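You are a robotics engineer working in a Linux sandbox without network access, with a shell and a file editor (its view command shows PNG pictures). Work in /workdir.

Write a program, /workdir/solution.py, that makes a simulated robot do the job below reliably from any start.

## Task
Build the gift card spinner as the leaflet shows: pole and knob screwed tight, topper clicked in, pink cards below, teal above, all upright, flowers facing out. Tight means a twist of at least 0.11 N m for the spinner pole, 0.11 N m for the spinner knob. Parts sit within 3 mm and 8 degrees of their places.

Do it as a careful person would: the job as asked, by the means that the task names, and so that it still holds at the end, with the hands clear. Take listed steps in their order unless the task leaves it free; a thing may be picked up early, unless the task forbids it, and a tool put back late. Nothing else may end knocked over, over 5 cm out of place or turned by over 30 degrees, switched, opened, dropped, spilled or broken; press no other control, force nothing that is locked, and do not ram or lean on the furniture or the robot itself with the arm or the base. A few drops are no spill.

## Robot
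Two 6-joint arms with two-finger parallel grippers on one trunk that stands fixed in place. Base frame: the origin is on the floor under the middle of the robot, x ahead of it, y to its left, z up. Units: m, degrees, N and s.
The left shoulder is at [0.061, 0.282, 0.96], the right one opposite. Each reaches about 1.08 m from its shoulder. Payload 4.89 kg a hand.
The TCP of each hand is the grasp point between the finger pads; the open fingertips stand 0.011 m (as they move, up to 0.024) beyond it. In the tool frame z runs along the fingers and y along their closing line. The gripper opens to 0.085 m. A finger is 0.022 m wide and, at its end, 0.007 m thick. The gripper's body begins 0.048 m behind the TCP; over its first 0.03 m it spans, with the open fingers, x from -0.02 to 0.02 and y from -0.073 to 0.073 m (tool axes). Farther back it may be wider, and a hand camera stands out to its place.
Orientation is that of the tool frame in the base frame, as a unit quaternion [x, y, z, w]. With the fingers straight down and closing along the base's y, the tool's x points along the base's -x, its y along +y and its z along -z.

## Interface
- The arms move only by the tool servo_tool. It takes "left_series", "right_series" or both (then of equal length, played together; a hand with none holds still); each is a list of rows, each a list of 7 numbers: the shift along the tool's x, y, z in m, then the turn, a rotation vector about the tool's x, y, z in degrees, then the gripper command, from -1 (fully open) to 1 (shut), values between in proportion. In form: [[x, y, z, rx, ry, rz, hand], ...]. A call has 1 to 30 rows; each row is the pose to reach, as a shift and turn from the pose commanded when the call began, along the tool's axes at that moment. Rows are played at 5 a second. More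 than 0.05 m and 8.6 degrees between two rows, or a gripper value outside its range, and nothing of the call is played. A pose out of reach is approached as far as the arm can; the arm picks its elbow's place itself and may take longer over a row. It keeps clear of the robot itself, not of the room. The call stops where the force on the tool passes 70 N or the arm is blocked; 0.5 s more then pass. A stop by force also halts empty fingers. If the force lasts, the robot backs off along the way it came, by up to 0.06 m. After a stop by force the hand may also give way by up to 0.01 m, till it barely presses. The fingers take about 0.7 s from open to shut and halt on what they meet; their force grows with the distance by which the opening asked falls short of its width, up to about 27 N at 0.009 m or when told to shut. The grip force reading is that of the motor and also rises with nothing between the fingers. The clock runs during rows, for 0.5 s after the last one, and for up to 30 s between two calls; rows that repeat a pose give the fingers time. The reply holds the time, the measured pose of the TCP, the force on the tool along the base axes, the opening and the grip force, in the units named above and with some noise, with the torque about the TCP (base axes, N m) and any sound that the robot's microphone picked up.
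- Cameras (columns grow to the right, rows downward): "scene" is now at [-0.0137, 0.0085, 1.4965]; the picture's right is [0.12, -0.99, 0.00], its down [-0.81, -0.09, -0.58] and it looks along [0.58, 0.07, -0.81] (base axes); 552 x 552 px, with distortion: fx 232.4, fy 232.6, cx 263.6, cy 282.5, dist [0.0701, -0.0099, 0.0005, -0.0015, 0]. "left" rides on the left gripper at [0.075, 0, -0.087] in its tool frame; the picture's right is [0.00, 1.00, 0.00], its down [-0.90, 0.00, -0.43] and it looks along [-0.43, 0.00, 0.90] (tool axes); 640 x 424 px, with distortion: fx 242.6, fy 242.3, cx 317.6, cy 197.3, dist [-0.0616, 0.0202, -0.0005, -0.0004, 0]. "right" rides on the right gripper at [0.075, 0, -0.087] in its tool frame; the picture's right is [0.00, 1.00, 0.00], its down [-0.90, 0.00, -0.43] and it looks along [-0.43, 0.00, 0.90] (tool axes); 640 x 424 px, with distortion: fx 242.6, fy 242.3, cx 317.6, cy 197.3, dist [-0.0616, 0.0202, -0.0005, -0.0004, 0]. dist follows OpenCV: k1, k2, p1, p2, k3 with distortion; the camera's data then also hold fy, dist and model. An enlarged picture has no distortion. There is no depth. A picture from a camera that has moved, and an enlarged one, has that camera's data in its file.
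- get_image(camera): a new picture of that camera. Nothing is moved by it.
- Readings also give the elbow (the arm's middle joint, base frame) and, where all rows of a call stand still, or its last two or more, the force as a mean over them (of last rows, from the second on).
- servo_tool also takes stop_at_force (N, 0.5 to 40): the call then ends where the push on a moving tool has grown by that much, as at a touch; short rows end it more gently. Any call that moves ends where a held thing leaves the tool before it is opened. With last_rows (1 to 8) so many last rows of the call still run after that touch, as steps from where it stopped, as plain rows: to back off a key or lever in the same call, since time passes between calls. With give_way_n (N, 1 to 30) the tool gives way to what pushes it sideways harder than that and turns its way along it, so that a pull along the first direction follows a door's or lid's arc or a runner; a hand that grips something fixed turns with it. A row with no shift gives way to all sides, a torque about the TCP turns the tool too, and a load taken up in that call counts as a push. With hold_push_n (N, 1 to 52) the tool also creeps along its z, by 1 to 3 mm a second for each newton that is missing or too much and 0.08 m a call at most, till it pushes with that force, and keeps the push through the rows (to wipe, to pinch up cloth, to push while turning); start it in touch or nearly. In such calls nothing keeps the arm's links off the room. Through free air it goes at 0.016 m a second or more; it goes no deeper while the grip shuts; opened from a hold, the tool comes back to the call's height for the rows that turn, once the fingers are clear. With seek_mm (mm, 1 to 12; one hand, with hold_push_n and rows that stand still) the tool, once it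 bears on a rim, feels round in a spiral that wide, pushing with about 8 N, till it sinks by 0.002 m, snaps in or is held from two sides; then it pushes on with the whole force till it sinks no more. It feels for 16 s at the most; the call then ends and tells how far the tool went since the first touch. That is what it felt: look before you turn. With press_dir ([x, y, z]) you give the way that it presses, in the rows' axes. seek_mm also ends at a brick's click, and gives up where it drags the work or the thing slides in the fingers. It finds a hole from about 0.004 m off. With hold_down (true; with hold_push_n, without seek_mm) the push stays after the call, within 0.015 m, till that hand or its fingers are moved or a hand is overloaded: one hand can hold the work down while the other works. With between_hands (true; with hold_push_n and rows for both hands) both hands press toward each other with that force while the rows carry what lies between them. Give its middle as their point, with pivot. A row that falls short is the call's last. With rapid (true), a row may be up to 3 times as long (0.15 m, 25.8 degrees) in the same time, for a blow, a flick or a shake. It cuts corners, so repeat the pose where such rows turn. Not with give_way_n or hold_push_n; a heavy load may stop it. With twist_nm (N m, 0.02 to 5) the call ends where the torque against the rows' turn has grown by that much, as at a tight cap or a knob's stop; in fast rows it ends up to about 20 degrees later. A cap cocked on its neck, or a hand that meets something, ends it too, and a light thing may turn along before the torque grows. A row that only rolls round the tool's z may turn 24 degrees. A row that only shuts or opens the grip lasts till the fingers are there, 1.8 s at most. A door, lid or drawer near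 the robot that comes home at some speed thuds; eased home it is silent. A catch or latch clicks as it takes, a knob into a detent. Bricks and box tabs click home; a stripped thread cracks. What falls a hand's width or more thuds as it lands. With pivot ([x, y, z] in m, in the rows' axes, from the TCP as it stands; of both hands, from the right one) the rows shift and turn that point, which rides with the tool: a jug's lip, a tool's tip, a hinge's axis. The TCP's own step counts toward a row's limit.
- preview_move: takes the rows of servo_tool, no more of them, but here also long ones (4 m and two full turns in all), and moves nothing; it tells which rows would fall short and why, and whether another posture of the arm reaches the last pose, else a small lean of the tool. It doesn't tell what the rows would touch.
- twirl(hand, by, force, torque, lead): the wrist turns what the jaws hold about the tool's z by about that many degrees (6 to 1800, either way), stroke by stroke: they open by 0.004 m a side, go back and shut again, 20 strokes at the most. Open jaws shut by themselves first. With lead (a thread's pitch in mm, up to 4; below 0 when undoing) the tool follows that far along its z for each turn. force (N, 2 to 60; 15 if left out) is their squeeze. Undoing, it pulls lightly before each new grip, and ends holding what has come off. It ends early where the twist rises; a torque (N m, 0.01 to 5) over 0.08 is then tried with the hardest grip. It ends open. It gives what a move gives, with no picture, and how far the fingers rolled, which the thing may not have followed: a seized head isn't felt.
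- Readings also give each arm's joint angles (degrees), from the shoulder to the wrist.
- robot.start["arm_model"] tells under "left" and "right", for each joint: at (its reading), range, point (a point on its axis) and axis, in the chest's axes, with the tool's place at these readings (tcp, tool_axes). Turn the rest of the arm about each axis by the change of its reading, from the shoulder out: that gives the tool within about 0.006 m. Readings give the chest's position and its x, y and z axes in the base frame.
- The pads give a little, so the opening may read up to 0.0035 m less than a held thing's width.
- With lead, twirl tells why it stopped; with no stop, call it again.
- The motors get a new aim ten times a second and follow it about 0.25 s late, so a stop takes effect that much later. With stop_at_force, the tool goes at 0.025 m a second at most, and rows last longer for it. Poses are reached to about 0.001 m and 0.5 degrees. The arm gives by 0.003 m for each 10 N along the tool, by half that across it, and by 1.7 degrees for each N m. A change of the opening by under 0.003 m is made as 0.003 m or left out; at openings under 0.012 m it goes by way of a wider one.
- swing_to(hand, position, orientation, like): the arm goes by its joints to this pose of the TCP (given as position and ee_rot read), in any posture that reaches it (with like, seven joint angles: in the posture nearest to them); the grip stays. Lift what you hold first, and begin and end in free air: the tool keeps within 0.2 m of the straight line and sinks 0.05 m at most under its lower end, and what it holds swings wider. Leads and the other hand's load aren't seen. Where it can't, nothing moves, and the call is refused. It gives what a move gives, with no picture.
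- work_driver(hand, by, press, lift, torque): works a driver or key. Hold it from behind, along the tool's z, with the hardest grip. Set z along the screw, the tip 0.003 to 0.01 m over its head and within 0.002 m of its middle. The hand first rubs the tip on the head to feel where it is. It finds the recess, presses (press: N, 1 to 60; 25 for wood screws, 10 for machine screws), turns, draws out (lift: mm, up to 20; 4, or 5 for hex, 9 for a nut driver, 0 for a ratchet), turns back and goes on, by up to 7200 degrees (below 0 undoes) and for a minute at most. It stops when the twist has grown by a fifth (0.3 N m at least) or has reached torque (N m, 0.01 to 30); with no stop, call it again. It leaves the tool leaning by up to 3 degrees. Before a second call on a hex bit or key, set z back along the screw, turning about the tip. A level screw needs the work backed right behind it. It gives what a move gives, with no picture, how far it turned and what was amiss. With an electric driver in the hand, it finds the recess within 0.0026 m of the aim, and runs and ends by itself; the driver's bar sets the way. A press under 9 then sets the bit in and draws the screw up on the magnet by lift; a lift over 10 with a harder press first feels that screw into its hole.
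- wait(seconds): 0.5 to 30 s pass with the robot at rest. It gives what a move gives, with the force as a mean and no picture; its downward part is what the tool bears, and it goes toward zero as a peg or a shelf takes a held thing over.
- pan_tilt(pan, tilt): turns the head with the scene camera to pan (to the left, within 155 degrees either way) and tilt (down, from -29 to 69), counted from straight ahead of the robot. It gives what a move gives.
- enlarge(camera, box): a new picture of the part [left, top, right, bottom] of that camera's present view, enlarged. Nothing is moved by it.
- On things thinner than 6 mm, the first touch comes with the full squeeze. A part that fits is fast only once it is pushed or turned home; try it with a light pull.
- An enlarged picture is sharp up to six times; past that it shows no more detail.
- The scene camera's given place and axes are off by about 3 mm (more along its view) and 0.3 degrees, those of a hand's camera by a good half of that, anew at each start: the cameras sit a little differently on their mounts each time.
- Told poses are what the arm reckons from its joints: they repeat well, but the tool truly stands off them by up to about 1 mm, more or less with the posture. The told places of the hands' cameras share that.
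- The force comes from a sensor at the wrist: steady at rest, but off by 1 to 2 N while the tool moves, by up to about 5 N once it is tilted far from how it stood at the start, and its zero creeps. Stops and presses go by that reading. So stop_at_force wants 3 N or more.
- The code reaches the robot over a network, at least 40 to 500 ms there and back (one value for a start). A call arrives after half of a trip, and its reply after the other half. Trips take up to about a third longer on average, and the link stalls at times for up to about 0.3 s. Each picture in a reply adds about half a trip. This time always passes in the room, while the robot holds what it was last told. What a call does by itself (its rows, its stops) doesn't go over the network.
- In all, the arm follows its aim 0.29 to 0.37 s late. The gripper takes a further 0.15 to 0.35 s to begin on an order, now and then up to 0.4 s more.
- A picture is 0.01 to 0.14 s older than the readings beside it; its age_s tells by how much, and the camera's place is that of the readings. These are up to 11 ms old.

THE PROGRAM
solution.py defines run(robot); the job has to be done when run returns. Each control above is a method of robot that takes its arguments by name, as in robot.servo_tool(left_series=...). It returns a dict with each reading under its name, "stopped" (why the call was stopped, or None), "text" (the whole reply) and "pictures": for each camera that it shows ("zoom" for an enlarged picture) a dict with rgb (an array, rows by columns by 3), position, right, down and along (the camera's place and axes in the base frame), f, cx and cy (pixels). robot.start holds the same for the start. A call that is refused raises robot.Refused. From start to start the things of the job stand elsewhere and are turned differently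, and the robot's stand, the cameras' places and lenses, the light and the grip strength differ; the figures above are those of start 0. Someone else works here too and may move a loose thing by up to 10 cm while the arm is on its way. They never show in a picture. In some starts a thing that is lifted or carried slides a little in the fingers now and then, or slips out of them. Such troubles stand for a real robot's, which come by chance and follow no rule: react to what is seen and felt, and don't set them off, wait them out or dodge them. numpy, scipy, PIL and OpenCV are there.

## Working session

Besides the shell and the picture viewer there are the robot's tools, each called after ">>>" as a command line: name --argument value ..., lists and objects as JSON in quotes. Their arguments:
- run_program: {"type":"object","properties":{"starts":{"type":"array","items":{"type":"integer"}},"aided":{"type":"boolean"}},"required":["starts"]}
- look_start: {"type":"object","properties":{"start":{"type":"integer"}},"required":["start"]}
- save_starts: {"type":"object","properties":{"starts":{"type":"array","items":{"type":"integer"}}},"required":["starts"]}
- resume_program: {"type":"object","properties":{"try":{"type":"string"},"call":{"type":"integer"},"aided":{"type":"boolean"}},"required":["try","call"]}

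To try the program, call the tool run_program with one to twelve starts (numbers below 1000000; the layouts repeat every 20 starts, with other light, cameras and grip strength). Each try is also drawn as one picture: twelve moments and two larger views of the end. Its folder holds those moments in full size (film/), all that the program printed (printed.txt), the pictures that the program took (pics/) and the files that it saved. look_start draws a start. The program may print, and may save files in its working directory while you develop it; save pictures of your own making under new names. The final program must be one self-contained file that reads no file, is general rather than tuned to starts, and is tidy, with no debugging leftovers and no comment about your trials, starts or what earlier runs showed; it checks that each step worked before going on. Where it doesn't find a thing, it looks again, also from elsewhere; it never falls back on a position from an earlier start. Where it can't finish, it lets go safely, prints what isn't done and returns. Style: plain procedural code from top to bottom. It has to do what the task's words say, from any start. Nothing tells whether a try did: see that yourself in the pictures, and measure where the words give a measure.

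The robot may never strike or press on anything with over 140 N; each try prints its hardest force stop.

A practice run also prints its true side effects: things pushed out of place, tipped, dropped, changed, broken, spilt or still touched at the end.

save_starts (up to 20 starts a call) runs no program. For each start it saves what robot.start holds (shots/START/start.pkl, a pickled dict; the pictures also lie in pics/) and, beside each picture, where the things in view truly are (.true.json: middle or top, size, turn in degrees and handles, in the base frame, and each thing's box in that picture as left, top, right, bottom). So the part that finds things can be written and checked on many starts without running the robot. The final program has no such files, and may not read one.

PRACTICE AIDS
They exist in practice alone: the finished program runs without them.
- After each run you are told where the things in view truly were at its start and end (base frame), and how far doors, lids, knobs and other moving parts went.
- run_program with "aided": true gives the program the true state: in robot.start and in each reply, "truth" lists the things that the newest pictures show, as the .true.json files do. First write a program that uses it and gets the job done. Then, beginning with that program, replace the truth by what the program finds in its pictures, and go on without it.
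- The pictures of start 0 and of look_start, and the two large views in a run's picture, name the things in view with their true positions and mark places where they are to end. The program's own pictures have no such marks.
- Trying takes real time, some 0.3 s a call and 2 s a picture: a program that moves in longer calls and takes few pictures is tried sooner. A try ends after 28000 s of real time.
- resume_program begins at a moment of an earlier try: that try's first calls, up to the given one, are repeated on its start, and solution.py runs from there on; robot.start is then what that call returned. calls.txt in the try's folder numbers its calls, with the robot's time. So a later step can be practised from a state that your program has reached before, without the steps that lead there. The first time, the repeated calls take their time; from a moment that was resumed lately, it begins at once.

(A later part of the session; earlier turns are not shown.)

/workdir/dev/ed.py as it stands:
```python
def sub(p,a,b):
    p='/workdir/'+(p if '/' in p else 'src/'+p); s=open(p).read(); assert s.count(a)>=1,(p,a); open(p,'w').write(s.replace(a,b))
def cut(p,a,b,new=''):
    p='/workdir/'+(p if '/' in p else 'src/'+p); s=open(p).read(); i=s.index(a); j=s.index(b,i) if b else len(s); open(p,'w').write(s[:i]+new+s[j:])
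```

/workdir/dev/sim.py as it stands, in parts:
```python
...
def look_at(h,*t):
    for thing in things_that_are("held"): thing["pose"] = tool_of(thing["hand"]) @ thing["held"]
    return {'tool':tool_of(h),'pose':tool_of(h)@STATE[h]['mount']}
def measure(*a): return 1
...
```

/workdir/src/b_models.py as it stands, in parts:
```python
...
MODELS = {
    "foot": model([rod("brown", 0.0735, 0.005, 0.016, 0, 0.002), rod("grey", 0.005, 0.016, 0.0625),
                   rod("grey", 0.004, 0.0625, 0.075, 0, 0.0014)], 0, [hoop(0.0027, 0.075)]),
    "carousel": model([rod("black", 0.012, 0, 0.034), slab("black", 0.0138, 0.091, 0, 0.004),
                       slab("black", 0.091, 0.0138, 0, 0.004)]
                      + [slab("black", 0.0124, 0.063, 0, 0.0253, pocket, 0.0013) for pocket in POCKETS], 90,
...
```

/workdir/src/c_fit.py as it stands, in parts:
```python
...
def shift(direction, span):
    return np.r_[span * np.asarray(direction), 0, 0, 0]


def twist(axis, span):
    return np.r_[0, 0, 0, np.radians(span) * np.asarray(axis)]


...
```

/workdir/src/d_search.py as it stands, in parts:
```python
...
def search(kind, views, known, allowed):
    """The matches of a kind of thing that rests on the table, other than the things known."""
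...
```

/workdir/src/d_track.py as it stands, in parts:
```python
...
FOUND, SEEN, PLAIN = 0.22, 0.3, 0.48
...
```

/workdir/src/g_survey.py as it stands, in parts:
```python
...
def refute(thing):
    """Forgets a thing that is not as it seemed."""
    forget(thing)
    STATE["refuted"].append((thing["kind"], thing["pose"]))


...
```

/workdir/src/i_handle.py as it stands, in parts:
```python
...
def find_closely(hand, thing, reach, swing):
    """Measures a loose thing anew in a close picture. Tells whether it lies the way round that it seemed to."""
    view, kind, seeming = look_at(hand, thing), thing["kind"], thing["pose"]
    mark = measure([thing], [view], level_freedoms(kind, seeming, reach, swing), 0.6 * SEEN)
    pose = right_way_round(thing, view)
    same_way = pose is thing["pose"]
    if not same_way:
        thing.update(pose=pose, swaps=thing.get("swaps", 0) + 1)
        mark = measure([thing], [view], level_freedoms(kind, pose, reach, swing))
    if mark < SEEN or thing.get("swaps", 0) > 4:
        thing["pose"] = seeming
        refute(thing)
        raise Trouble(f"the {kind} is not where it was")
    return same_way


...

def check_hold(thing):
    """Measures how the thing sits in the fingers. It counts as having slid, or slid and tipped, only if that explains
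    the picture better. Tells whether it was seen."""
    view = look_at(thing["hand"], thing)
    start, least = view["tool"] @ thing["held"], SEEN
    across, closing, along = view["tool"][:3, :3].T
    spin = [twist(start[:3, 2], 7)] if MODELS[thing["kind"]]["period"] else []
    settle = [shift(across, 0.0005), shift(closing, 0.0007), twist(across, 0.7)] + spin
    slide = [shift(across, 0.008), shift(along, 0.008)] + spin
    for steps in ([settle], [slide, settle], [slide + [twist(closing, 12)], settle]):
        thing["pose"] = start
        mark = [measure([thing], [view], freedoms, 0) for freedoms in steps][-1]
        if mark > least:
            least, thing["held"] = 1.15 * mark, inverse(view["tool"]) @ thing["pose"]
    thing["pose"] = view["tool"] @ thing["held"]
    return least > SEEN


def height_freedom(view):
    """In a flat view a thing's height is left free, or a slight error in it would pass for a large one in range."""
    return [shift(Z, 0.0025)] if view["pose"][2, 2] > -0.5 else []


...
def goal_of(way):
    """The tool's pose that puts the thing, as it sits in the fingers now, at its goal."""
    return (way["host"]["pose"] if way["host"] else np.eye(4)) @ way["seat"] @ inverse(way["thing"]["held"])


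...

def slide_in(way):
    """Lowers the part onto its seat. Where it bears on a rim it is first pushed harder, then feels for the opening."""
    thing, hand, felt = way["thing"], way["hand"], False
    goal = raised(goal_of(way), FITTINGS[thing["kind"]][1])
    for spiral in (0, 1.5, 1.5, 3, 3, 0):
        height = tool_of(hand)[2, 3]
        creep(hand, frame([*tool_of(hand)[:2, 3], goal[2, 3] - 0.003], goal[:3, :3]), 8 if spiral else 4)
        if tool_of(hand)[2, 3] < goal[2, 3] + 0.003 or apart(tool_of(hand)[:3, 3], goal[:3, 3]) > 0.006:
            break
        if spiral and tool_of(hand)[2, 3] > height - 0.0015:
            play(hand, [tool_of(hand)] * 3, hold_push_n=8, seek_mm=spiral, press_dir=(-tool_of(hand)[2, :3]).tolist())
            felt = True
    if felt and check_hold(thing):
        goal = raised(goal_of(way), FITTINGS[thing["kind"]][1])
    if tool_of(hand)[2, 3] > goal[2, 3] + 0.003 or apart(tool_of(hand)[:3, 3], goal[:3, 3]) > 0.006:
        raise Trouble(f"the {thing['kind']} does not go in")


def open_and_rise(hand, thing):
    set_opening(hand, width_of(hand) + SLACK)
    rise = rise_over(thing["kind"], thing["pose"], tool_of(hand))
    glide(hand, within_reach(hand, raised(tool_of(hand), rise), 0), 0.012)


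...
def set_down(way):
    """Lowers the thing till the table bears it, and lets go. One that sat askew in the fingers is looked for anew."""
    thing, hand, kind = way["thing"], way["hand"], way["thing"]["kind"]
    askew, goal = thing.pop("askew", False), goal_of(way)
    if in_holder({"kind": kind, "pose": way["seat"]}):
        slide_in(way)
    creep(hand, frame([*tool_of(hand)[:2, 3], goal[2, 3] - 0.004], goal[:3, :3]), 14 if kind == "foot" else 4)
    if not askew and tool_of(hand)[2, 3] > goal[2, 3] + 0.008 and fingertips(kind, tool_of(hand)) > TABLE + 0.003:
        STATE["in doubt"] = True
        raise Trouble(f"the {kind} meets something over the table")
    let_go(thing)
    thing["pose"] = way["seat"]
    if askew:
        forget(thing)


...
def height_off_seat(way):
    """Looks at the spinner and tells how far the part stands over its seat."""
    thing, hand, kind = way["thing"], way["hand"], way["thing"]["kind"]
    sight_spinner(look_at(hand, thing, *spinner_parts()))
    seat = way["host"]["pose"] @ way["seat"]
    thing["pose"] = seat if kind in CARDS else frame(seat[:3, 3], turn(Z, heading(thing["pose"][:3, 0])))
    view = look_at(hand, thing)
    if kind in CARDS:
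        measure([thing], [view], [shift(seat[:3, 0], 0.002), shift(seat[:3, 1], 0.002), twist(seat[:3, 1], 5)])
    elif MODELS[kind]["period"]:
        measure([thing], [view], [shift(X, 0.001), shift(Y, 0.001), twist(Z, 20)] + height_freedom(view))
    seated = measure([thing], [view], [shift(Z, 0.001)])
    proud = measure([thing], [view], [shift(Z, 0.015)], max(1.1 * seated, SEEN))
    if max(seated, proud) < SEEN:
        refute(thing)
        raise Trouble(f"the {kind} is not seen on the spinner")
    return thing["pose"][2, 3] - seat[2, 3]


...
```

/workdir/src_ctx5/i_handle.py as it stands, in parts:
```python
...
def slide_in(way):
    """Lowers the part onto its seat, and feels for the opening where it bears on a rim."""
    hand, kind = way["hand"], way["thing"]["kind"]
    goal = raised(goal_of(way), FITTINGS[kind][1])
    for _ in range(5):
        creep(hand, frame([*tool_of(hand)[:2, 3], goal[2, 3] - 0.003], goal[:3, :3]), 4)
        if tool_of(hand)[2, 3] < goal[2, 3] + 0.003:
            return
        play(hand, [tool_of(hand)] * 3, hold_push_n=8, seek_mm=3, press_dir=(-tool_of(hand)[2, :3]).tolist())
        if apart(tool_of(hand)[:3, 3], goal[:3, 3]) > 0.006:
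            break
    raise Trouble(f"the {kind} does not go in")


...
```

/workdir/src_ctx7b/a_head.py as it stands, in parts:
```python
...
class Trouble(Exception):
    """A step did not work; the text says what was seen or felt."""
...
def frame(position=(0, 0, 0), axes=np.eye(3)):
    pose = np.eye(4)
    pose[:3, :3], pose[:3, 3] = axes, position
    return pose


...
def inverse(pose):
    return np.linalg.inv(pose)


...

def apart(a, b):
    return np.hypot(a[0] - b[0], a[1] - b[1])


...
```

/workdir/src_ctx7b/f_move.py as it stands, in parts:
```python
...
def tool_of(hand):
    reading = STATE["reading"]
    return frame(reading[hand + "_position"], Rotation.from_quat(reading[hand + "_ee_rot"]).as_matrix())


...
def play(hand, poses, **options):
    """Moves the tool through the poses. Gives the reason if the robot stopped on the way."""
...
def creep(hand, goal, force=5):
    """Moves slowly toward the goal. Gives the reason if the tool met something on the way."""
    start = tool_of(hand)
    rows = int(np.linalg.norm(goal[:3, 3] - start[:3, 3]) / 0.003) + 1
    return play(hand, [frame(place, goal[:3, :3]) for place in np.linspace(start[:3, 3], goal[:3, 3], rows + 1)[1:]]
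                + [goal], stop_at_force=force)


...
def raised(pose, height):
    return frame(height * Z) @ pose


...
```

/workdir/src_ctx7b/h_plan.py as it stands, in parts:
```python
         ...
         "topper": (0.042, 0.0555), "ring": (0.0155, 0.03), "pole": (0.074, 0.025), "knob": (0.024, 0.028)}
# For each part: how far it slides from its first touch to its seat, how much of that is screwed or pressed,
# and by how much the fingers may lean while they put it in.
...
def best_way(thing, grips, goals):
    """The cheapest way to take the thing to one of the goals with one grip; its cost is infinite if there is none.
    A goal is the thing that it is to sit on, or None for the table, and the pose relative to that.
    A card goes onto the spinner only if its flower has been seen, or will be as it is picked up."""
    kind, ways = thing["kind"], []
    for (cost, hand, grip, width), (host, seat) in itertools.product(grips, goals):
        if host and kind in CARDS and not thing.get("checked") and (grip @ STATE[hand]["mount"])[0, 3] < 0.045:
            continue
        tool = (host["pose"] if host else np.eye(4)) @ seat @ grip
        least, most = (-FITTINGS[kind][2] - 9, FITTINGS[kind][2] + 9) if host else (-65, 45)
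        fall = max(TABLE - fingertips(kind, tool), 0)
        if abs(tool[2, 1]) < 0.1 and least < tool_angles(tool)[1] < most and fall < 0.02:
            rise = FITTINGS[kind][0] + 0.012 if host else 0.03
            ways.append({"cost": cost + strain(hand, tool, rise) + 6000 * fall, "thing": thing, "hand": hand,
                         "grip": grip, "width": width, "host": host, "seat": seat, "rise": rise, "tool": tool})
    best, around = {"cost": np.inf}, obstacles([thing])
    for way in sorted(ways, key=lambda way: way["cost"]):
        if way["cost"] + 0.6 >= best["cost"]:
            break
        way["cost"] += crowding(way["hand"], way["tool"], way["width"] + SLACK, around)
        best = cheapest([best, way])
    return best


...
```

```bash
cd /workdir && cat > dev/t44.py <<'E'
import re,numpy as np
def rd(f):
    D={}
    for l in open(f):
        p=l.split('|')
        if len(p)<3: continue
        D[p[0]]=np.array([[float(x) for x in re.search(r'([\d.]+) e\s*([\d.]+) t\s*([\d.]+)\(\s*([+-][\d.]+)',h).groups()] for h in p[1:]])
    return D
A,B=rd('dev/held_hyp.txt'),rd('dev/held_hyp2.txt')
R=[(k,float(re.search(r'T\s*([\d.]+)',k).group(1)),np.vstack([A[k],B[k]])) for k in A if k in B and 'foot' not in k]
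def new(w): return lambda H:int(np.argmax(H[:,0]*w))
def bad(T,h): return h[1]>3 or abs(h[2]-T)>3
for w in ([1,.87,.76,0,0,0],[1,.87,.85,0,.85,0],[1,.93,.9,0,.9,0],[1,.93,.9,0,.93,0],[1,.93,0,0,.9,.9],[1,.95,.93,0,.93,0],[1,.97,.95,0,.93,0],[1,.93,.87,0,.9,0],[1,.93,.9,.9,.9,0]):
    rule=new(np.array(w)); print(w,sum(bad(T,H[rule(H)]) for l,T,H in R),'mean e %.2f'%np.mean([min(H[rule(H),1],5) for l,T,H in R]),np.bincount([rule(H) for l,T,H in R]))
rule=new(np.array([1,.93,.9,0,.91,0]))
for l,T,H in R:
    if bad(T,H[rule(H)]): print(rule(H),l,*['%.2f e%.1f t%.1f |'%tuple(h[:3]) for h in H[[0,1,2,4]]])
E
python3 dev/t44.py
```

```text
[1, 0.87, 0.76, 0, 0, 0] 15 mean e 0.91 [633  27  10]
[1, 0.87, 0.85, 0, 0.85, 0] 14 mean e 0.90 [627  23  16   0   4]
[1, 0.93, 0.9, 0, 0.9, 0] 12 mean e 0.91 [610  39  17   0   4]
[1, 0.93, 0.9, 0, 0.93, 0] 12 mean e 0.91 [609  38  16   0   7]
[1, 0.93, 0, 0, 0.9, 0.9] 15 mean e 0.92 [608  38   0   0   5  19]
[1, 0.95, 0.93, 0, 0.93, 0] 19 mean e 0.95 [586  53  26   0   5]
[1, 0.97, 0.95, 0, 0.93, 0] 19 mean e 0.96 [551  83  31   0   5]
[1, 0.93, 0.87, 0, 0.9, 0] 13 mean e 0.91 [612  40  13   0   5]
[1, 0.93, 0.9, 0.9, 0.9, 0] 11 mean e 0.91 [610  38  17   2   3]
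0 014_start0   379 teal   p -2 T 2.0  0.55 e3.7 t0.6 | 0.52 e5.6 t1.0 | 0.56 e4.3 t2.8 | 0.40 e6.8 t0.9 |
0 018_start62  578 teal   p+41 T12.0  0.46 e7.4 t0.3 | 0.48 e10.9 t0.3 | 0.48 e10.6 t0.2 | 0.43 e22.9 t0.3 |
2 018_start62  580 teal   p+40 T13.0  0.40 e7.9 t0.6 | 0.46 e13.2 t0.5 | 0.48 e14.5 t3.1 | 0.46 e14.1 t0.6 |
0 018_start62  582 teal   p+37 T16.0  0.49 e14.0 t0.3 | 0.49 e13.9 t0.3 | 0.49 e13.8 t0.3 | 0.35 e28.3 t0.2 |
2 018_start62  651 teal   p-27 T 1.0  0.55 e2.2 t0.4 | 0.55 e1.4 t0.8 | 0.74 e5.1 t7.4 | 0.55 e1.4 t0.8 |
0 018_start62  659 teal   p-34 T 7.0  0.83 e5.5 t0.3 | 0.82 e5.4 t0.4 | 0.83 e6.0 t2.3 | 0.82 e5.4 t0.4 |
4 019_start71  132 pole   p+20 T 1.0  0.34 e14.6 t0.1 | 0.37 e12.7 t0.1 | 0.38 e11.1 t5.8 | 0.46 e5.1 t0.1 |
4 019_start71  164 pole   p+20 T 1.0  0.35 e14.1 t0.2 | 0.38 e12.0 t0.2 | 0.37 e9.0 t0.1 | 0.47 e5.0 t0.2 |
4 019_start71  196 pole   p+20 T 3.0  0.33 e17.3 t0.1 | 0.39 e11.5 t0.2 | 0.39 e11.7 t0.9 | 0.42 e5.1 t0.1 |
4 019_start71  198 pole   p+20 T 3.0  0.39 e11.6 t0.2 | 0.39 e11.6 t0.2 | 0.39 e11.6 t0.2 | 0.43 e6.3 t0.2 |
0 018_start67   48 ring   p+10 T 1.0  0.57 e3.1 t0.9 | 0.57 e2.2 t1.4 | 0.57 e2.1 t1.3 | 0.23 e15.8 t0.4 |
0 018_start67  145 pole   p-50 T 1.0  0.51 e3.7 t0.9 | 0.53 e2.2 t0.7 | 0.53 e4.2 t1.4 | 0.35 e21.1 t0.9 |
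```

```bash
cd /workdir && export OMP_NUM_THREADS=1 OPENBLAS_NUM_THREADS=1 && python3 - <<'E'
exec(open('dev/ed.py').read())
cut('i_handle.py','def check_hold','def height_freedom','''def check_hold(thing):
    """Measures how the thing sits in the fingers. It counts as having slid, tipped or sunk far only if that explains
    the picture clearly better. Tells whether it was seen."""
    view, results = look_at(thing["hand"], thing), []
    start = view["tool"] @ thing["held"]
    across, closing, along = view["tool"][:3, :3].T
    spin = [twist(start[:3, 2], 7)] if MODELS[thing["kind"]]["period"] else []
    settle = [shift(across, 0.0005), shift(closing, 0.0007), twist(across, 0.7)] + spin
    slide = [shift(across, 0.008), shift(along, 0.008)] + spin
    for weight, sunk, steps in ((1, 0, [settle]), (0.93, 0, [slide, settle]), (0.9, 0.015, [slide, settle]),
                                (0.9, 0, [slide + [twist(closing, 12)], settle])):
        thing["pose"] = raised(start, -sunk)
        mark = [measure([thing], [view], freedoms, 0) for freedoms in steps][-1]
        results.append((weight * mark, thing["pose"]))
    mark, pose = max(results, key=lambda result: result[0])
    thing["pose"] = pose if mark > SEEN else start
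    thing["held"] = inverse(view["tool"]) @ thing["pose"]
    return mark > SEEN


''')
cut('i_handle.py','def slide_in','def open_and_rise','''def balk(thing, why):
    """Gives up lowering a thing. At the second time it is taken to sit askew in the fingers, and is gripped anew."""
    thing.update(askew=thing.get("balked", False), balked=True)
    raise Trouble(f"the {thing['kind']} {why}")


def slide_in(way):
    """Lowers the part onto its seat. Where it bears on a rim it is first pushed harder, then feels for the opening;
    but not the topper, which that would tip in the fingers."""
    thing, hand, kind = way["thing"], way["hand"], way["thing"]["kind"]
    goal, felt = raised(goal_of(way), FITTINGS[kind][1]), False
    for spiral in (0, 1.5, 1.5, 3, 3, 0):
        height = tool_of(hand)[2, 3]
        creep(hand, frame([*tool_of(hand)[:2, 3], goal[2, 3] - 0.003], goal[:3, :3]), 8 if spiral else 4)
        if tool_of(hand)[2, 3] < goal[2, 3] + 0.003 or apart(tool_of(hand)[:3, 3], goal[:3, 3]) > 0.006:
            break
        felt = felt or spiral > 0
        if spiral and tool_of(hand)[2, 3] > height - 0.0015:
            if kind == "topper":
                break
            play(hand, [tool_of(hand)] * 3, hold_push_n=8, seek_mm=spiral, press_dir=(-tool_of(hand)[2, :3]).tolist())
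    if felt:
        check_hold(thing)
    off = inverse(goal_of(way) @ thing["held"]) @ tool_of(hand) @ thing["held"]
    if off[2, 3] > FITTINGS[kind][1] + 0.003 or np.hypot(*off[:2, 3]) > 0.006 or off[2, 2] < 0.98:
        balk(thing, "does not go in")


''')
sub('i_handle.py','''        raise Trouble(f"the {kind} meets something over the table")''','''        balk(thing, "meets something over the table")''')
sub('i_handle.py','''    if max(seated, proud) < SEEN:
''','''    if max(seated, proud) < SEEN or thing["pose"][2, 3] < seat[2, 3] - 0.004:
''')
cut('h_plan.py','# For each part: how far','SLACK =','''# For each part: how far it slides from its first touch to its seat, how much of that is screwed or pressed, and the
# least and most pitch at which it is put in. The topper goes in with the camera low, where it shows the peg.
FITTINGS = {"ring": (0.059, 0, -9, 9), "carousel": (0.047, 0, -9, 9), "pole": (0.012, 0.005, -9, 9),
            "knob": (0.012, 0.007, -9, 9), "pink": (0.022, 0, -59, 59), "teal": (0.022, 0, -59, 59),
            "topper": (0.014, 0.004, -20, 74)}
''')
sub('h_plan.py','(-FITTINGS[kind][2] - 9, FITTINGS[kind][2] + 9) if host','FITTINGS[kind][2:] if host')
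E
grep -n "askew" src/*.py | cut -c1-160; cat dev/sim.py | head -70
```

```text
src/h_plan.py:63:    A lying thing may be taken a little askew, for the closing jaws turn it straight, and a lying card at its foot
src/h_plan.py:139:    slotted = kind in CARDS and not thing.get("askew")
src/i_handle.py:115:        if not check_hold(thing) and not thing.get("askew"):
src/i_handle.py:116:            thing["askew"] = True
src/i_handle.py:127:    """Gives up lowering a thing. At the second time it is taken to sit askew in the fingers, and is gripped anew."""
src/i_handle.py:128:    thing.update(askew=thing.get("balked", False), balked=True)
src/i_handle.py:166:    """Lowers the thing till the table bears it, and lets go. One that sat askew in the fingers is looked for anew."""
src/i_handle.py:168:    askew, goal = thing.pop("askew", False), goal_of(way)
src/i_handle.py:172:    if not askew and tool_of(hand)[2, 3] > goal[2, 3] + 0.008 and fingertips(kind, tool_of(hand)) > TABLE + 0.003:
src/i_handle.py:177:    if askew:
src/j_job.py:65:    ways = [[way for way in row if way["cost"] < np.inf and not way["thing"].get("askew")] for row in ways]
src/j_job.py:116:        thing["askew"] = True
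# kinematic dry run of the planner: sim.py starts...
__name__='x'
exec(open('/workdir/dev/layouts.py').read())
import pickle, traceback, os
class Refused(Exception): pass
class Fake:
    Refused=Refused
    def __init__(s,n):
        s.start=pickle.load(open(f'/workdir/shots/{n}/start.pkl','rb')); s.r={k:v for k,v in s.start.items() if k!='pictures'}; s.t=0; s.minclear=1
    def pose(s,h): return frame(s.r[h+'_position'],Rotation.from_quat(s.r[h+'_ee_rot']).as_matrix())
    def servo_tool(s,**k):
        h='left' if 'left_series' in k else 'right'; rows=np.array(k[h+'_series']); p0=s.pose(h); last=np.eye(4)
        assert len(rows)<=30
        for r in rows:
            q=frame(r[:3],Rotation.from_rotvec(r[3:6],degrees=True).as_matrix()); d=inverse(last)@q; last=q
            if np.linalg.norm(d[:3,3])>.05 or np.degrees(Rotation.from_matrix(d[:3,:3]).magnitude())>8.6: raise Refused('row too long')
            _,st,roll=arm_shape(h,p0@q)
            if st>.8145 or abs(roll)>173: print('   REACH',h,round(st,3),round(roll))
        p=p0@last; s.t+=len(rows)*.2+.8
        s.r=dict(s.r); s.r[h+'_position']=p[:3,3]; s.r[h+'_ee_rot']=Rotation.from_matrix(p[:3,:3]).as_quat(); w=(1-rows[-1,6])/2*.085
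        for t in STATE['things']:
            if t['state']=='held' and t['hand']==h: w=max(w,t['width'])
            elif t['kind'] in GRIPS and min(np.linalg.norm(grip_pose(t['kind'],t['pose'],a,0)[:3,3]-p[:3,3]) for a in(0,90,180,270))<.025: w=max(w,grip_on(t['kind'],t['pose'])[1])
        s.r[h+'_grip_width']=w; s.r['stopped']=None; s.r['text']='snap'
        return s.r
    def twirl(s,**k): s.t+=120; return {**s.r,'stopped':'torque'}
def calibrate(h): pass
def look_at(h,*t):
    for thing in things_that_are("held"): thing["pose"] = tool_of(thing["hand"]) @ thing["held"]
    return {'tool':tool_of(h),'pose':tool_of(h)@STATE[h]['mount']}
def measure(*a): return 1
_hos=height_off_seat
def height_off_seat(way): _hos(way); return 0
def right_way_round(t,v):
    if t['kind'] in CARDS and apply(inverse(t['pose']),(v['tool']@STATE[[h for h in HANDS if np.allclose(tool_of(h),v['tool'])][0]]['mount'])[:3,3])[0]>.03: t['checked']=True
    return t['pose']
def take_stock():
    if STATE['things']: return
    cards=[]
    for t in layout(N):
        k=NAMES.get(t['name'])
        if k=='card': cards.append(tpose(t))
        elif k and k!='holder': STATE['things'].append(dict(kind=k,pose=tpose(t),state='loose'))
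    rng=np.random.default_rng(N)
    for side in(1,-1):
        c=[p for p in cards if p[1,3]*side>0]
        for p,k in zip(c,rng.permutation(['pink','pink','teal','teal'])): STATE['things'].append(dict(kind=str(k),pose=p,state='loose')); STATE['slots'].append(p)
    x=max(.98,max(t['pose'][0,3] for t in STATE['things'] if abs(t['pose'][1,3])<.25)+.08)
    STATE['boards']=[(model([convex('white',[(a+l,y,z) for a in(x,x+.2) for y in(-.18,.18) for l,z in((0,TABLE),(.05,TABLE+.28))])],probe_step=.02),np.eye(4))]
    STATE["table"] = ConvexHull(footprints(obstacles()[1:])).equations
    if os.environ.get('M'):
        def drop(t,stance,extra=np.eye(4)):
            S=free_spots(t,[(MODELS['foot'],frame([.71,0,TABLE]))]); t['pose']=resting(t['kind'],stance,S[rng.integers(len(S))],rng.uniform(0,360))@extra
        drop(things_that_are('loose','carousel')[0],STANCES['carousel'][0],other_end('carousel'))
        P,T=things_that_are('loose','pink'),things_that_are('loose','teal')
        P[0].update(pose=P[0]['pose']@other_end('pink'),checked=True); drop(T[0],STANCES['teal'][2],frame(axes=turn(Z,180))); drop(T[1],STANCES['teal'][1],other_end('pink')); T[1]['checked']=True
        drop(things_that_are('loose','pole')[0],STANCES['pole'][1]); drop(things_that_are('loose','ring')[0],STANCES['ring'][1]); drop(things_that_are('loose','knob')[0],STANCES['knob'][1],frame(.036*Z,turn(X,180)))
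    if len(STATE['things'])!=15: print('things',len(STATE['things']))
_carry=carry
def carry(way):
    t=way['thing']; a=tool_angles(t['pose']@way['grip']); b=tool_angles(way['tool'])
    COUNT[t['kind'][:4]]=COUNT.get(t['kind'][:4],0)+1
    if VERB: print(f"   {t['kind']} {way['hand']} {t['pose'][:2,3].round(2)} p{a[1]:.0f} -> {'spinner' if way['host'] else way['seat'][:2,3].round(2)} p{b[1]:.0f} cost {way['cost']:.1f}")
    return _carry(way)
VERB=os.environ.get('V')
_refute=refute
def refute(t):
    print('   REFUTE',t['kind'],t['pose'][:3,3].round(3),t['pose'][:3,2].round(2),len(grips_for(t)),[(o['kind'],o['pose'][:2,3].round(2).tolist()) for o in STATE['things'] if apart(o['pose'][:3,3],t['pose'][:3,3])<.13], free_spots(t,[]))
    pickle.dump({k:v for k,v in STATE.items() if k not in('robot','variants')},open('/tmp/ref.pkl','wb')); _refute(t)
for N in map(int,sys.argv[1:]):
```

```bash
cd /workdir && export OMP_NUM_THREADS=1 OPENBLAS_NUM_THREADS=1 && python3 - <<'E'
exec(open('dev/ed.py').read())
sub('i_handle.py','''    goal, felt = raised(goal_of(way), FITTINGS[kind][1]), False
    for spiral in (0, 1.5, 1.5, 3, 3, 0):
''','''    goal = raised(goal_of(way), FITTINGS[kind][1])
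    for touches, spiral in enumerate((0, 1.5, 1.5, 3, 3, 0)):
''')
sub('i_handle.py','''        felt = felt or spiral > 0
''','')
sub('i_handle.py','    if felt:\n','    if touches:\n')
cut('i_handle.py','    seated = measure([thing], [view], [shift(Z, 0.001)])','        refute(thing)\n        raise Trouble(f"the {kind} is not seen on the spinner")','''    results = []
    for weight, start, reach in ((1, thing["pose"], 0.001), (0.9, raised(thing["pose"], 0.008), 0.008)):
        thing["pose"] = start
        results.append((weight * measure([thing], [view], [shift(Z, reach)], 0), thing["pose"]))
    mark, thing["pose"] = max(results, key=lambda result: result[0])
    if mark < SEEN:
''')
E
sed -n '/^def height_off_seat/,/^def make_fast/p' src/i_handle.py
(timeout 500 python3 dev/replay.py seat all $(ls runs | grep "^01[67]") > o1.txt 2>&1 & timeout 500 python3 dev/replay.py seat all $(ls runs | grep "^01[89]") > o2.txt 2>&1; wait); cat o1.txt o2.txt | cut -c1-170
```

```text
def height_off_seat(way):
    """Looks at the spinner and tells how far the part stands over its seat."""
    thing, hand, kind = way["thing"], way["hand"], way["thing"]["kind"]
    sight_spinner(look_at(hand, thing, *spinner_parts()))
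    seat = way["host"]["pose"] @ way["seat"]
    thing["pose"] = seat if kind in CARDS else frame(seat[:3, 3], turn(Z, heading(thing["pose"][:3, 0])))
    view = look_at(hand, thing)
    if kind in CARDS:
        measure([thing], [view], [shift(seat[:3, 0], 0.002), shift(seat[:3, 1], 0.002), twist(seat[:3, 1], 5)])
    elif MODELS[kind]["period"]:
        measure([thing], [view], [shift(X, 0.001), shift(Y, 0.001), twist(Z, 20)] + height_freedom(view))
    results = []
    for weight, start, reach in ((1, thing["pose"], 0.001), (0.9, raised(thing["pose"], 0.008), 0.008)):
        thing["pose"] = start
        results.append((weight * measure([thing], [view], [shift(Z, reach)], 0), thing["pose"]))
    mark, thing["pose"] = max(results, key=lambda result: result[0])
    if mark < SEEN:
        refute(thing)
        raise Trouble(f"the {kind} is not seen on the spinner")
    return thing["pose"][2, 3] - seat[2, 3]


def make_fast(way):
017_start47 129 carousel [-2.  -0.3 -0.2] dyaw -0.2 dtilt 0.0 [0.56, 0.56, 0.58, '0.2']
017_start47 368 pink [ 0.5 -1.1 -0.2] dyaw -0.1 dtilt -2.1 [0.5, 0.5, 0.5, '0.1']
017_start48 363 pink [-1.  -1.1 -0.2] dyaw -0.4 dtilt -2.6 [0.48, 0.48, 0.47, '0.1']
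213 median xy,z,yaw,mark [0.5847 0.2073 0.1667 0.64  ] 90% [1.2638 0.8217 0.7192 0.688 ] 10% mark 0.55 0.20 s each
018_start60 124 carousel [ 0.3  0.  -1.1] dyaw 2.2 dtilt 8.0 [0.36, 0.36, 0.37, '0.1']
018_start60 127 carousel [ 0.2 -0.2 -1.8] dyaw 0.7 dtilt 8.0 [0.31, 0.32, 0.33, '0.7']
018_start60 213 pole [-2.4 -0.3  1.5] dyaw 0.0 dtilt 0.0 [0.54, 0.55, '3.0']
018_start60 223 pole [-2.4 -0.1  2.1] dyaw 0.0 dtilt 0.0 [0.54, 0.54, '-1.6']
018_start62 286 pink [ 0.3 -0.1  0. ] dyaw -0.4 dtilt 17.0 [0.84, 0.84, 0.84, '-0.3']
018_start62 289 pink [ 0.1 -0.2  0.6] dyaw -0.4 dtilt 16.8 [0.83, 0.83, 0.83, '-0.8']
018_start66 314 carousel [-1.8 -0.9  0.3] dyaw -0.3 dtilt 0.0 [0.58, 0.59, 0.6, '-0.3']
018_start66 347 knob [-1.7 -1.1  0.6] dyaw 0.0 dtilt 0.0 [0.33, 0.66, '7.4']
018_start66 533 teal [ 0.4 -1.3 -0.2] dyaw 0.8 dtilt -2.2 [0.56, 0.56, 0.56, '0.1']
018_start67 321 carousel [-1.5  1.4  0. ] dyaw 0.0 dtilt 0.0 [0.5, 0.49, 0.51, '-0.0']
018_start67 671 topper [-113.9  294.    -4.9] dyaw 25.7 dtilt -0.0 [0.16, 0.16, 0.16, 'the topper is not seen on the spinner']
019_start80 442 topper [-1184.5  -250.8  -962.3] dyaw 79.7 dtilt 96.0 [0.23, 0.2, 0.2, 'the topper is not seen on the spinner']
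019_start80 459 topper [-1184.2  -250.5  -962. ] dyaw 79.7 dtilt 96.0 [0.18, 0.15, 0.15, 'the topper is not seen on the spinner']
019_start80 612 topper [-1500.1  -174.2  -813.8] dyaw -77.1 dtilt 96.0 [0.02, 0.02, 0.0, 'the topper is not seen on the spinner']
019_start80 660 topper [-1476.   -394.4  -980.8] dyaw -31.4 dtilt 96.0 [0.17, 0.16, 0.3, 'the topper is not seen on the spinner']
019_start80 740 topper [-1520.2  -201.5  -785.4] dyaw -76.3 dtilt 96.0 [0.12, 0.08, 0.09, 'the topper is not seen on the spinner']
256 median xy,z,yaw,mark [0.7072 0.2058 0.1607 0.65  ] 90% [1.5173 1.0479 0.7001 0.775 ] 10% mark 0.54 0.20 s each
```

```bash
cd /workdir && export OMP_NUM_THREADS=1 OPENBLAS_NUM_THREADS=1 && (timeout 560 python3 dev/sim.py 0 1 2 3 4 5 6 7 8 9 > o1.txt 2>&1 & timeout 560 python3 dev/sim.py 10 11 12 13 14 15 16 17 18 19 > o2.txt 2>&1; wait); cat o1.txt o2.txt | grep -v "is built" | cut -c1-200; cat o1.txt o2.txt | grep -c "is built"
```

```text
   start 0 {'foot': 1, 'ring': 1, 'caro': 2, 'pole': 1, 'pink': 4, 'knob': 2, 'teal': 4, 'topp': 2} sim 847 cpu 12
   start 1 {'caro': 3, 'foot': 1, 'ring': 1, 'pole': 1, 'pink': 4, 'knob': 2, 'teal': 4, 'topp': 1} sim 829 cpu 11
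   start 2 {'foot': 1, 'ring': 1, 'caro': 2, 'pole': 1, 'pink': 4, 'knob': 3, 'teal': 4, 'topp': 2} sim 886 cpu 33
   start 3 {'caro': 3, 'foot': 1, 'ring': 2, 'pole': 1, 'pink': 4, 'knob': 2, 'teal': 4, 'topp': 1} sim 889 cpu 13
   start 4 {'foot': 1, 'ring': 2, 'caro': 2, 'pole': 1, 'pink': 4, 'knob': 3, 'teal': 4, 'topp': 2} sim 898 cpu 27
   start 5 {'ring': 1, 'caro': 2, 'pole': 1, 'pink': 4, 'knob': 3, 'teal': 4, 'topp': 2} sim 880 cpu 30
   start 6 {'caro': 3, 'foot': 1, 'ring': 1, 'pole': 1, 'pink': 4, 'knob': 2, 'teal': 4, 'topp': 2} sim 883 cpu 13
   start 7 {'ring': 2, 'caro': 2, 'pole': 1, 'pink': 4, 'knob': 2, 'teal': 4, 'topp': 1} sim 847 cpu 11
   start 8 {'ring': 1, 'caro': 2, 'pole': 1, 'pink': 4, 'knob': 2, 'teal': 4, 'topp': 1} sim 806 cpu 9
   start 9 {'foot': 1, 'ring': 1, 'caro': 2, 'pole': 1, 'pink': 4, 'knob': 2, 'teal': 4, 'topp': 1} sim 851 cpu 12
   start 10 {'caro': 3, 'foot': 1, 'ring': 2, 'pole': 2, 'pink': 4, 'knob': 2, 'teal': 4, 'topp': 2} sim 982 cpu 26
/workdir/src/h_plan.py:35: RuntimeWarning: invalid value encountered in arcsin
  lean = turn(Z, heading(pose[:3, 1]) - 90 + skew) @ turn(X, np.degrees(np.arcsin(pose[2, 1])))
   start 11 {'foot': 1, 'ring': 1, 'caro': 2, 'pole': 2, 'pink': 4, 'knob': 3, 'teal': 4, 'topp': 1} sim 892 cpu 26
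   start 12 {'ring': 1, 'caro': 2, 'pole': 2, 'pink': 4, 'knob': 3, 'teal': 4, 'topp': 1} sim 871 cpu 30
   start 13 {'ring': 2, 'foot': 1, 'caro': 2, 'pole': 2, 'pink': 4, 'knob': 3, 'teal': 4, 'topp': 1} sim 894 cpu 30
   start 14 {'ring': 1, 'caro': 2, 'pole': 1, 'pink': 4, 'knob': 3, 'teal': 4, 'topp': 1} sim 847 cpu 32
   start 15 {'knob': 3, 'foot': 1, 'ring': 1, 'caro': 2, 'pole': 1, 'pink': 4, 'teal': 4, 'topp': 1} sim 886 cpu 11
   start 16 {'foot': 1, 'ring': 1, 'caro': 2, 'pole': 1, 'pink': 4, 'knob': 3, 'teal': 4, 'topp': 1} sim 834 cpu 32
   start 17 {'foot': 1, 'ring': 1, 'caro': 2, 'pole': 1, 'pink': 4, 'knob': 2, 'teal': 4, 'topp': 1} sim 836 cpu 10
   start 18 {'foot': 1, 'ring': 1, 'caro': 2, 'pole': 1, 'pink': 4, 'knob': 3, 'teal': 4, 'topp': 1} sim 898 cpu 30
   start 19 {'foot': 1, 'ring': 1, 'caro': 2, 'pole': 1, 'pink': 4, 'knob': 2, 'teal': 4, 'topp': 2} sim 882 cpu 14
20
```

```bash
cd /workdir && export OMP_NUM_THREADS=1 OPENBLAS_NUM_THREADS=1 && grep -n "arcsin\|arccos\|sqrt" src/*.py | cut -c1-190; cat src/e_reach.py
```

```text
src/b_models.py:173:    return np.sqrt(0.05715 ** 2 - (opening / 2 - 0.005) ** 2) - 0.0328
src/d_search.py:42:        total += seen * pale * (np.sqrt(lines[0] * lines[1]) - (lines[2] + lines[3]) / 4)
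src/d_search.py:247:            pose = frame(pose[:3, 3], turn(Z, heading(pose[:3, 2])) @ turn(Y, np.degrees(np.arccos(pose[2, 2]))))
src/e_reach.py:13:    swing = np.degrees(np.arcsin(0.131 / max(apart(wrist, arm_base(hand)), 0.14)))
src/e_reach.py:20:    elbow = shoulder + share * chord + np.sqrt(max(0.425 ** 2 - share ** 2, 0)) * np.cross(chord, across)
src/h_plan.py:35:    lean = turn(Z, heading(pose[:3, 1]) - 90 + skew) @ turn(X, np.degrees(np.arcsin(pose[2, 1])))
# ---------------------------------------------------------------- reach and clearance

MOST_STRETCH, MOST_ROLL, ROOM = 0.811, 171, 0.02


def arm_base(hand):
    return np.array([0.06, 0.42 * HANDS[hand], 0.96])


def arm_shape(hand, tool):
    """For a pose of the tool: points along the forearm and wrist, the arm's stretch, and the wrist's roll."""
    side, wrist = HANDS[hand], tool[:3, 3] - 0.242 * tool[:3, 2]
    swing = np.degrees(np.arcsin(0.131 / max(apart(wrist, arm_base(hand)), 0.14)))
    across = turn(Z, heading(wrist - arm_base(hand)) + side * swing) @ Y
    link = np.cross(tool[:3, 2], across)
    link /= np.linalg.norm(link)
    shoulder, knuckle = arm_base(hand) - 0.131 * side * across, wrist - 0.1 * link
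    stretch = np.linalg.norm(knuckle - shoulder)
    chord, share = (knuckle - shoulder) / stretch, (0.425 ** 2 - 0.392 ** 2 + stretch ** 2) / (2 * stretch)
    elbow = shoulder + share * chord + np.sqrt(max(0.425 ** 2 - share ** 2, 0)) * np.cross(chord, across)
    offset = 0.124 * side * across
    points = np.vstack([np.linspace(elbow, knuckle, 9) + offset, knuckle + offset / 2, knuckle, wrist])
    return points, stretch, np.degrees(np.arctan2(link @ tool[:3, 1], -link @ tool[:3, 0]))


def reaches(hand, tool, spare=0.0):
    _, stretch, roll = arm_shape(hand, tool)
    return 0.2 < stretch < MOST_STRETCH - spare and abs(roll) < MOST_ROLL - 600 * spare


def within_reach(hand, tool, spare=0.005):
    """The pose, drawn toward the arm's base as far as it has to be."""
    tool = tool.copy()
    for _ in range(60):
        if arm_shape(hand, tool)[1] > MOST_STRETCH - spare:
            tool[:3, 3] -= turn(Z, heading(tool[:3, 3] - arm_base(hand))) @ (0.005 * X)
    return tool


def obstacles(but=()):
    return (STATE["boards"] + [(SLOT, slot) for slot in STATE["slots"]]
            + [(MODELS[thing["kind"]], thing["pose"]) for thing in STATE["things"]
               if thing["state"] != "held" and not among(thing, but)])


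def clearance(hand, tool, opening, around, load=None):
    """The least gap between the obstacles and the arm, the hand and its load (a shape and its pose in the tool)."""
    arm = arm_shape(hand, tool)[0]
    bodies = [(hand_model(round(opening * 1000)), tool)] + ([(load[0], tool @ load[1])] if load else [])
    gaps = [arm[:, 2].min() - 0.058 - TABLE]
    for shape, pose in around:
        gaps += [gap(*body, shape, pose) for body in bodies]
        if np.linalg.norm(arm - apply(pose, shape["middle"]), axis=1).min() < shape["radius"] + 0.09:
            gaps.append(distances(shape, pose, arm).min() - 0.052)
    return min(gaps)


def height_over_table(shape, pose):
    return apply(pose, shape["probes"])[:, 2].min() - TABLE


def between(hand, start, end, step=0.045, swing=8.0):
    """Poses from one to another that set out and arrive gently; the wrist turns the way that its range allows."""
    yaws = [tool_angles(pose)[0] for pose in (start, end)]
    roll = arm_shape(hand, start)[2] - arm_shape(hand, end)[2]
    yaw = roll + wrap(yaws[1] - yaws[0] - roll)
    rest = Rotation.from_matrix(start[:3, :3].T @ turn(Z, -yaw) @ end[:3, :3]).as_rotvec()
    way = end[:3, 3] - start[:3, 3]
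    rows = max(np.linalg.norm(way) / step, (abs(yaw) + np.degrees(np.linalg.norm(rest))) / swing)
    count = int(1.3 * rows) + 1
    shares = np.arange(1, count + 1) / count
    shares -= 0.29 * np.sin(2 * np.pi * shares) / (2 * np.pi)
    return [frame(start[:3, 3] + share * way, turn(Z, share * yaw) @ start[:3, :3] @ cv2.Rodrigues(share * rest)[0])
            for share in shares]


def route(hand, start, goal, opening, load):
    """Poses that lead to the goal: straight if there is room, else up, across as low as there is room, and down.
    On the way across the fingers point straight down if they have to."""
    around, shape = obstacles(), hand_model(round(opening * 1000))

    def free(stops, margin, floor=0.04):
        return all(arm_shape(hand, pose)[1] < MOST_STRETCH + 0.003
                   and clearance(hand, pose, opening, around, load) > margin
                   and min(height_over_table(shape, pose), height_over_table(load[0], pose @ load[1]) if load else 1)
                   > floor for leg in itertools.pairwise(stops) for pose in between(hand, *leg, 0.02, 10))

    if free([start, goal], ROOM):
        return between(hand, start, goal)
    margins = [min(most, 0.6 * clearance(hand, pose, opening, around, load) - 0.002)
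               for pose, most in ((start, 0.001), (goal, ROOM))]
    for height in np.arange(max(start[2, 3], goal[2, 3]), 1.25, 0.015):
        up, down = (within_reach(hand, frame([*pose[:2, 3], height], pose[:3, :3]), 0.002) for pose in (start, goal))
        upright = [within_reach(hand, tool_pose(pose[:3, 3], tool_angles(pose)[0]), 0.002) for pose in (up, down)]
        for across in ([up, down], [up, *upright, down]):
            if free(across, ROOM) and free([start, up], margins[0], -1) and free([down, goal], margins[1], -1):
                return (between(hand, start, up, 0.03) + [up]
                        + [pose for leg in itertools.pairwise(across) for pose in between(hand, *leg)]
                        + [down] + between(hand, down, goal, 0.025))
    STATE[hand]["dead ends"].append(goal)
    raise Trouble(f"the {hand} hand finds no free way")
```

```bash
cd /workdir && export OMP_NUM_THREADS=1 OPENBLAS_NUM_THREADS=1 && python3 - <<'E'
exec(open('dev/ed.py').read())
sub('a_head.py','def apart(a, b):','''def elevation(direction):
    return np.degrees(np.arctan2(direction[2], np.hypot(direction[0], direction[1])))


def apart(a, b):''')
sub('h_plan.py','np.degrees(np.arcsin(pose[2, 1]))','elevation(pose[:3, 1])')
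sub('d_search.py','np.degrees(np.arccos(pose[2, 2]))','90 - elevation(pose[:3, 2])')
E
./build.sh dev && python3 -c "import solution" && awk 'length>120' src/*.py; timeout 200 python3 dev/sim.py 11; cp -r src src_ctx8a
```

```text
1942 solution.py
The spinner is built.
   start 11 {'foot': 1, 'ring': 1, 'caro': 2, 'pole': 2, 'pink': 4, 'knob': 3, 'teal': 4, 'topp': 1} sim 892 cpu 27
```

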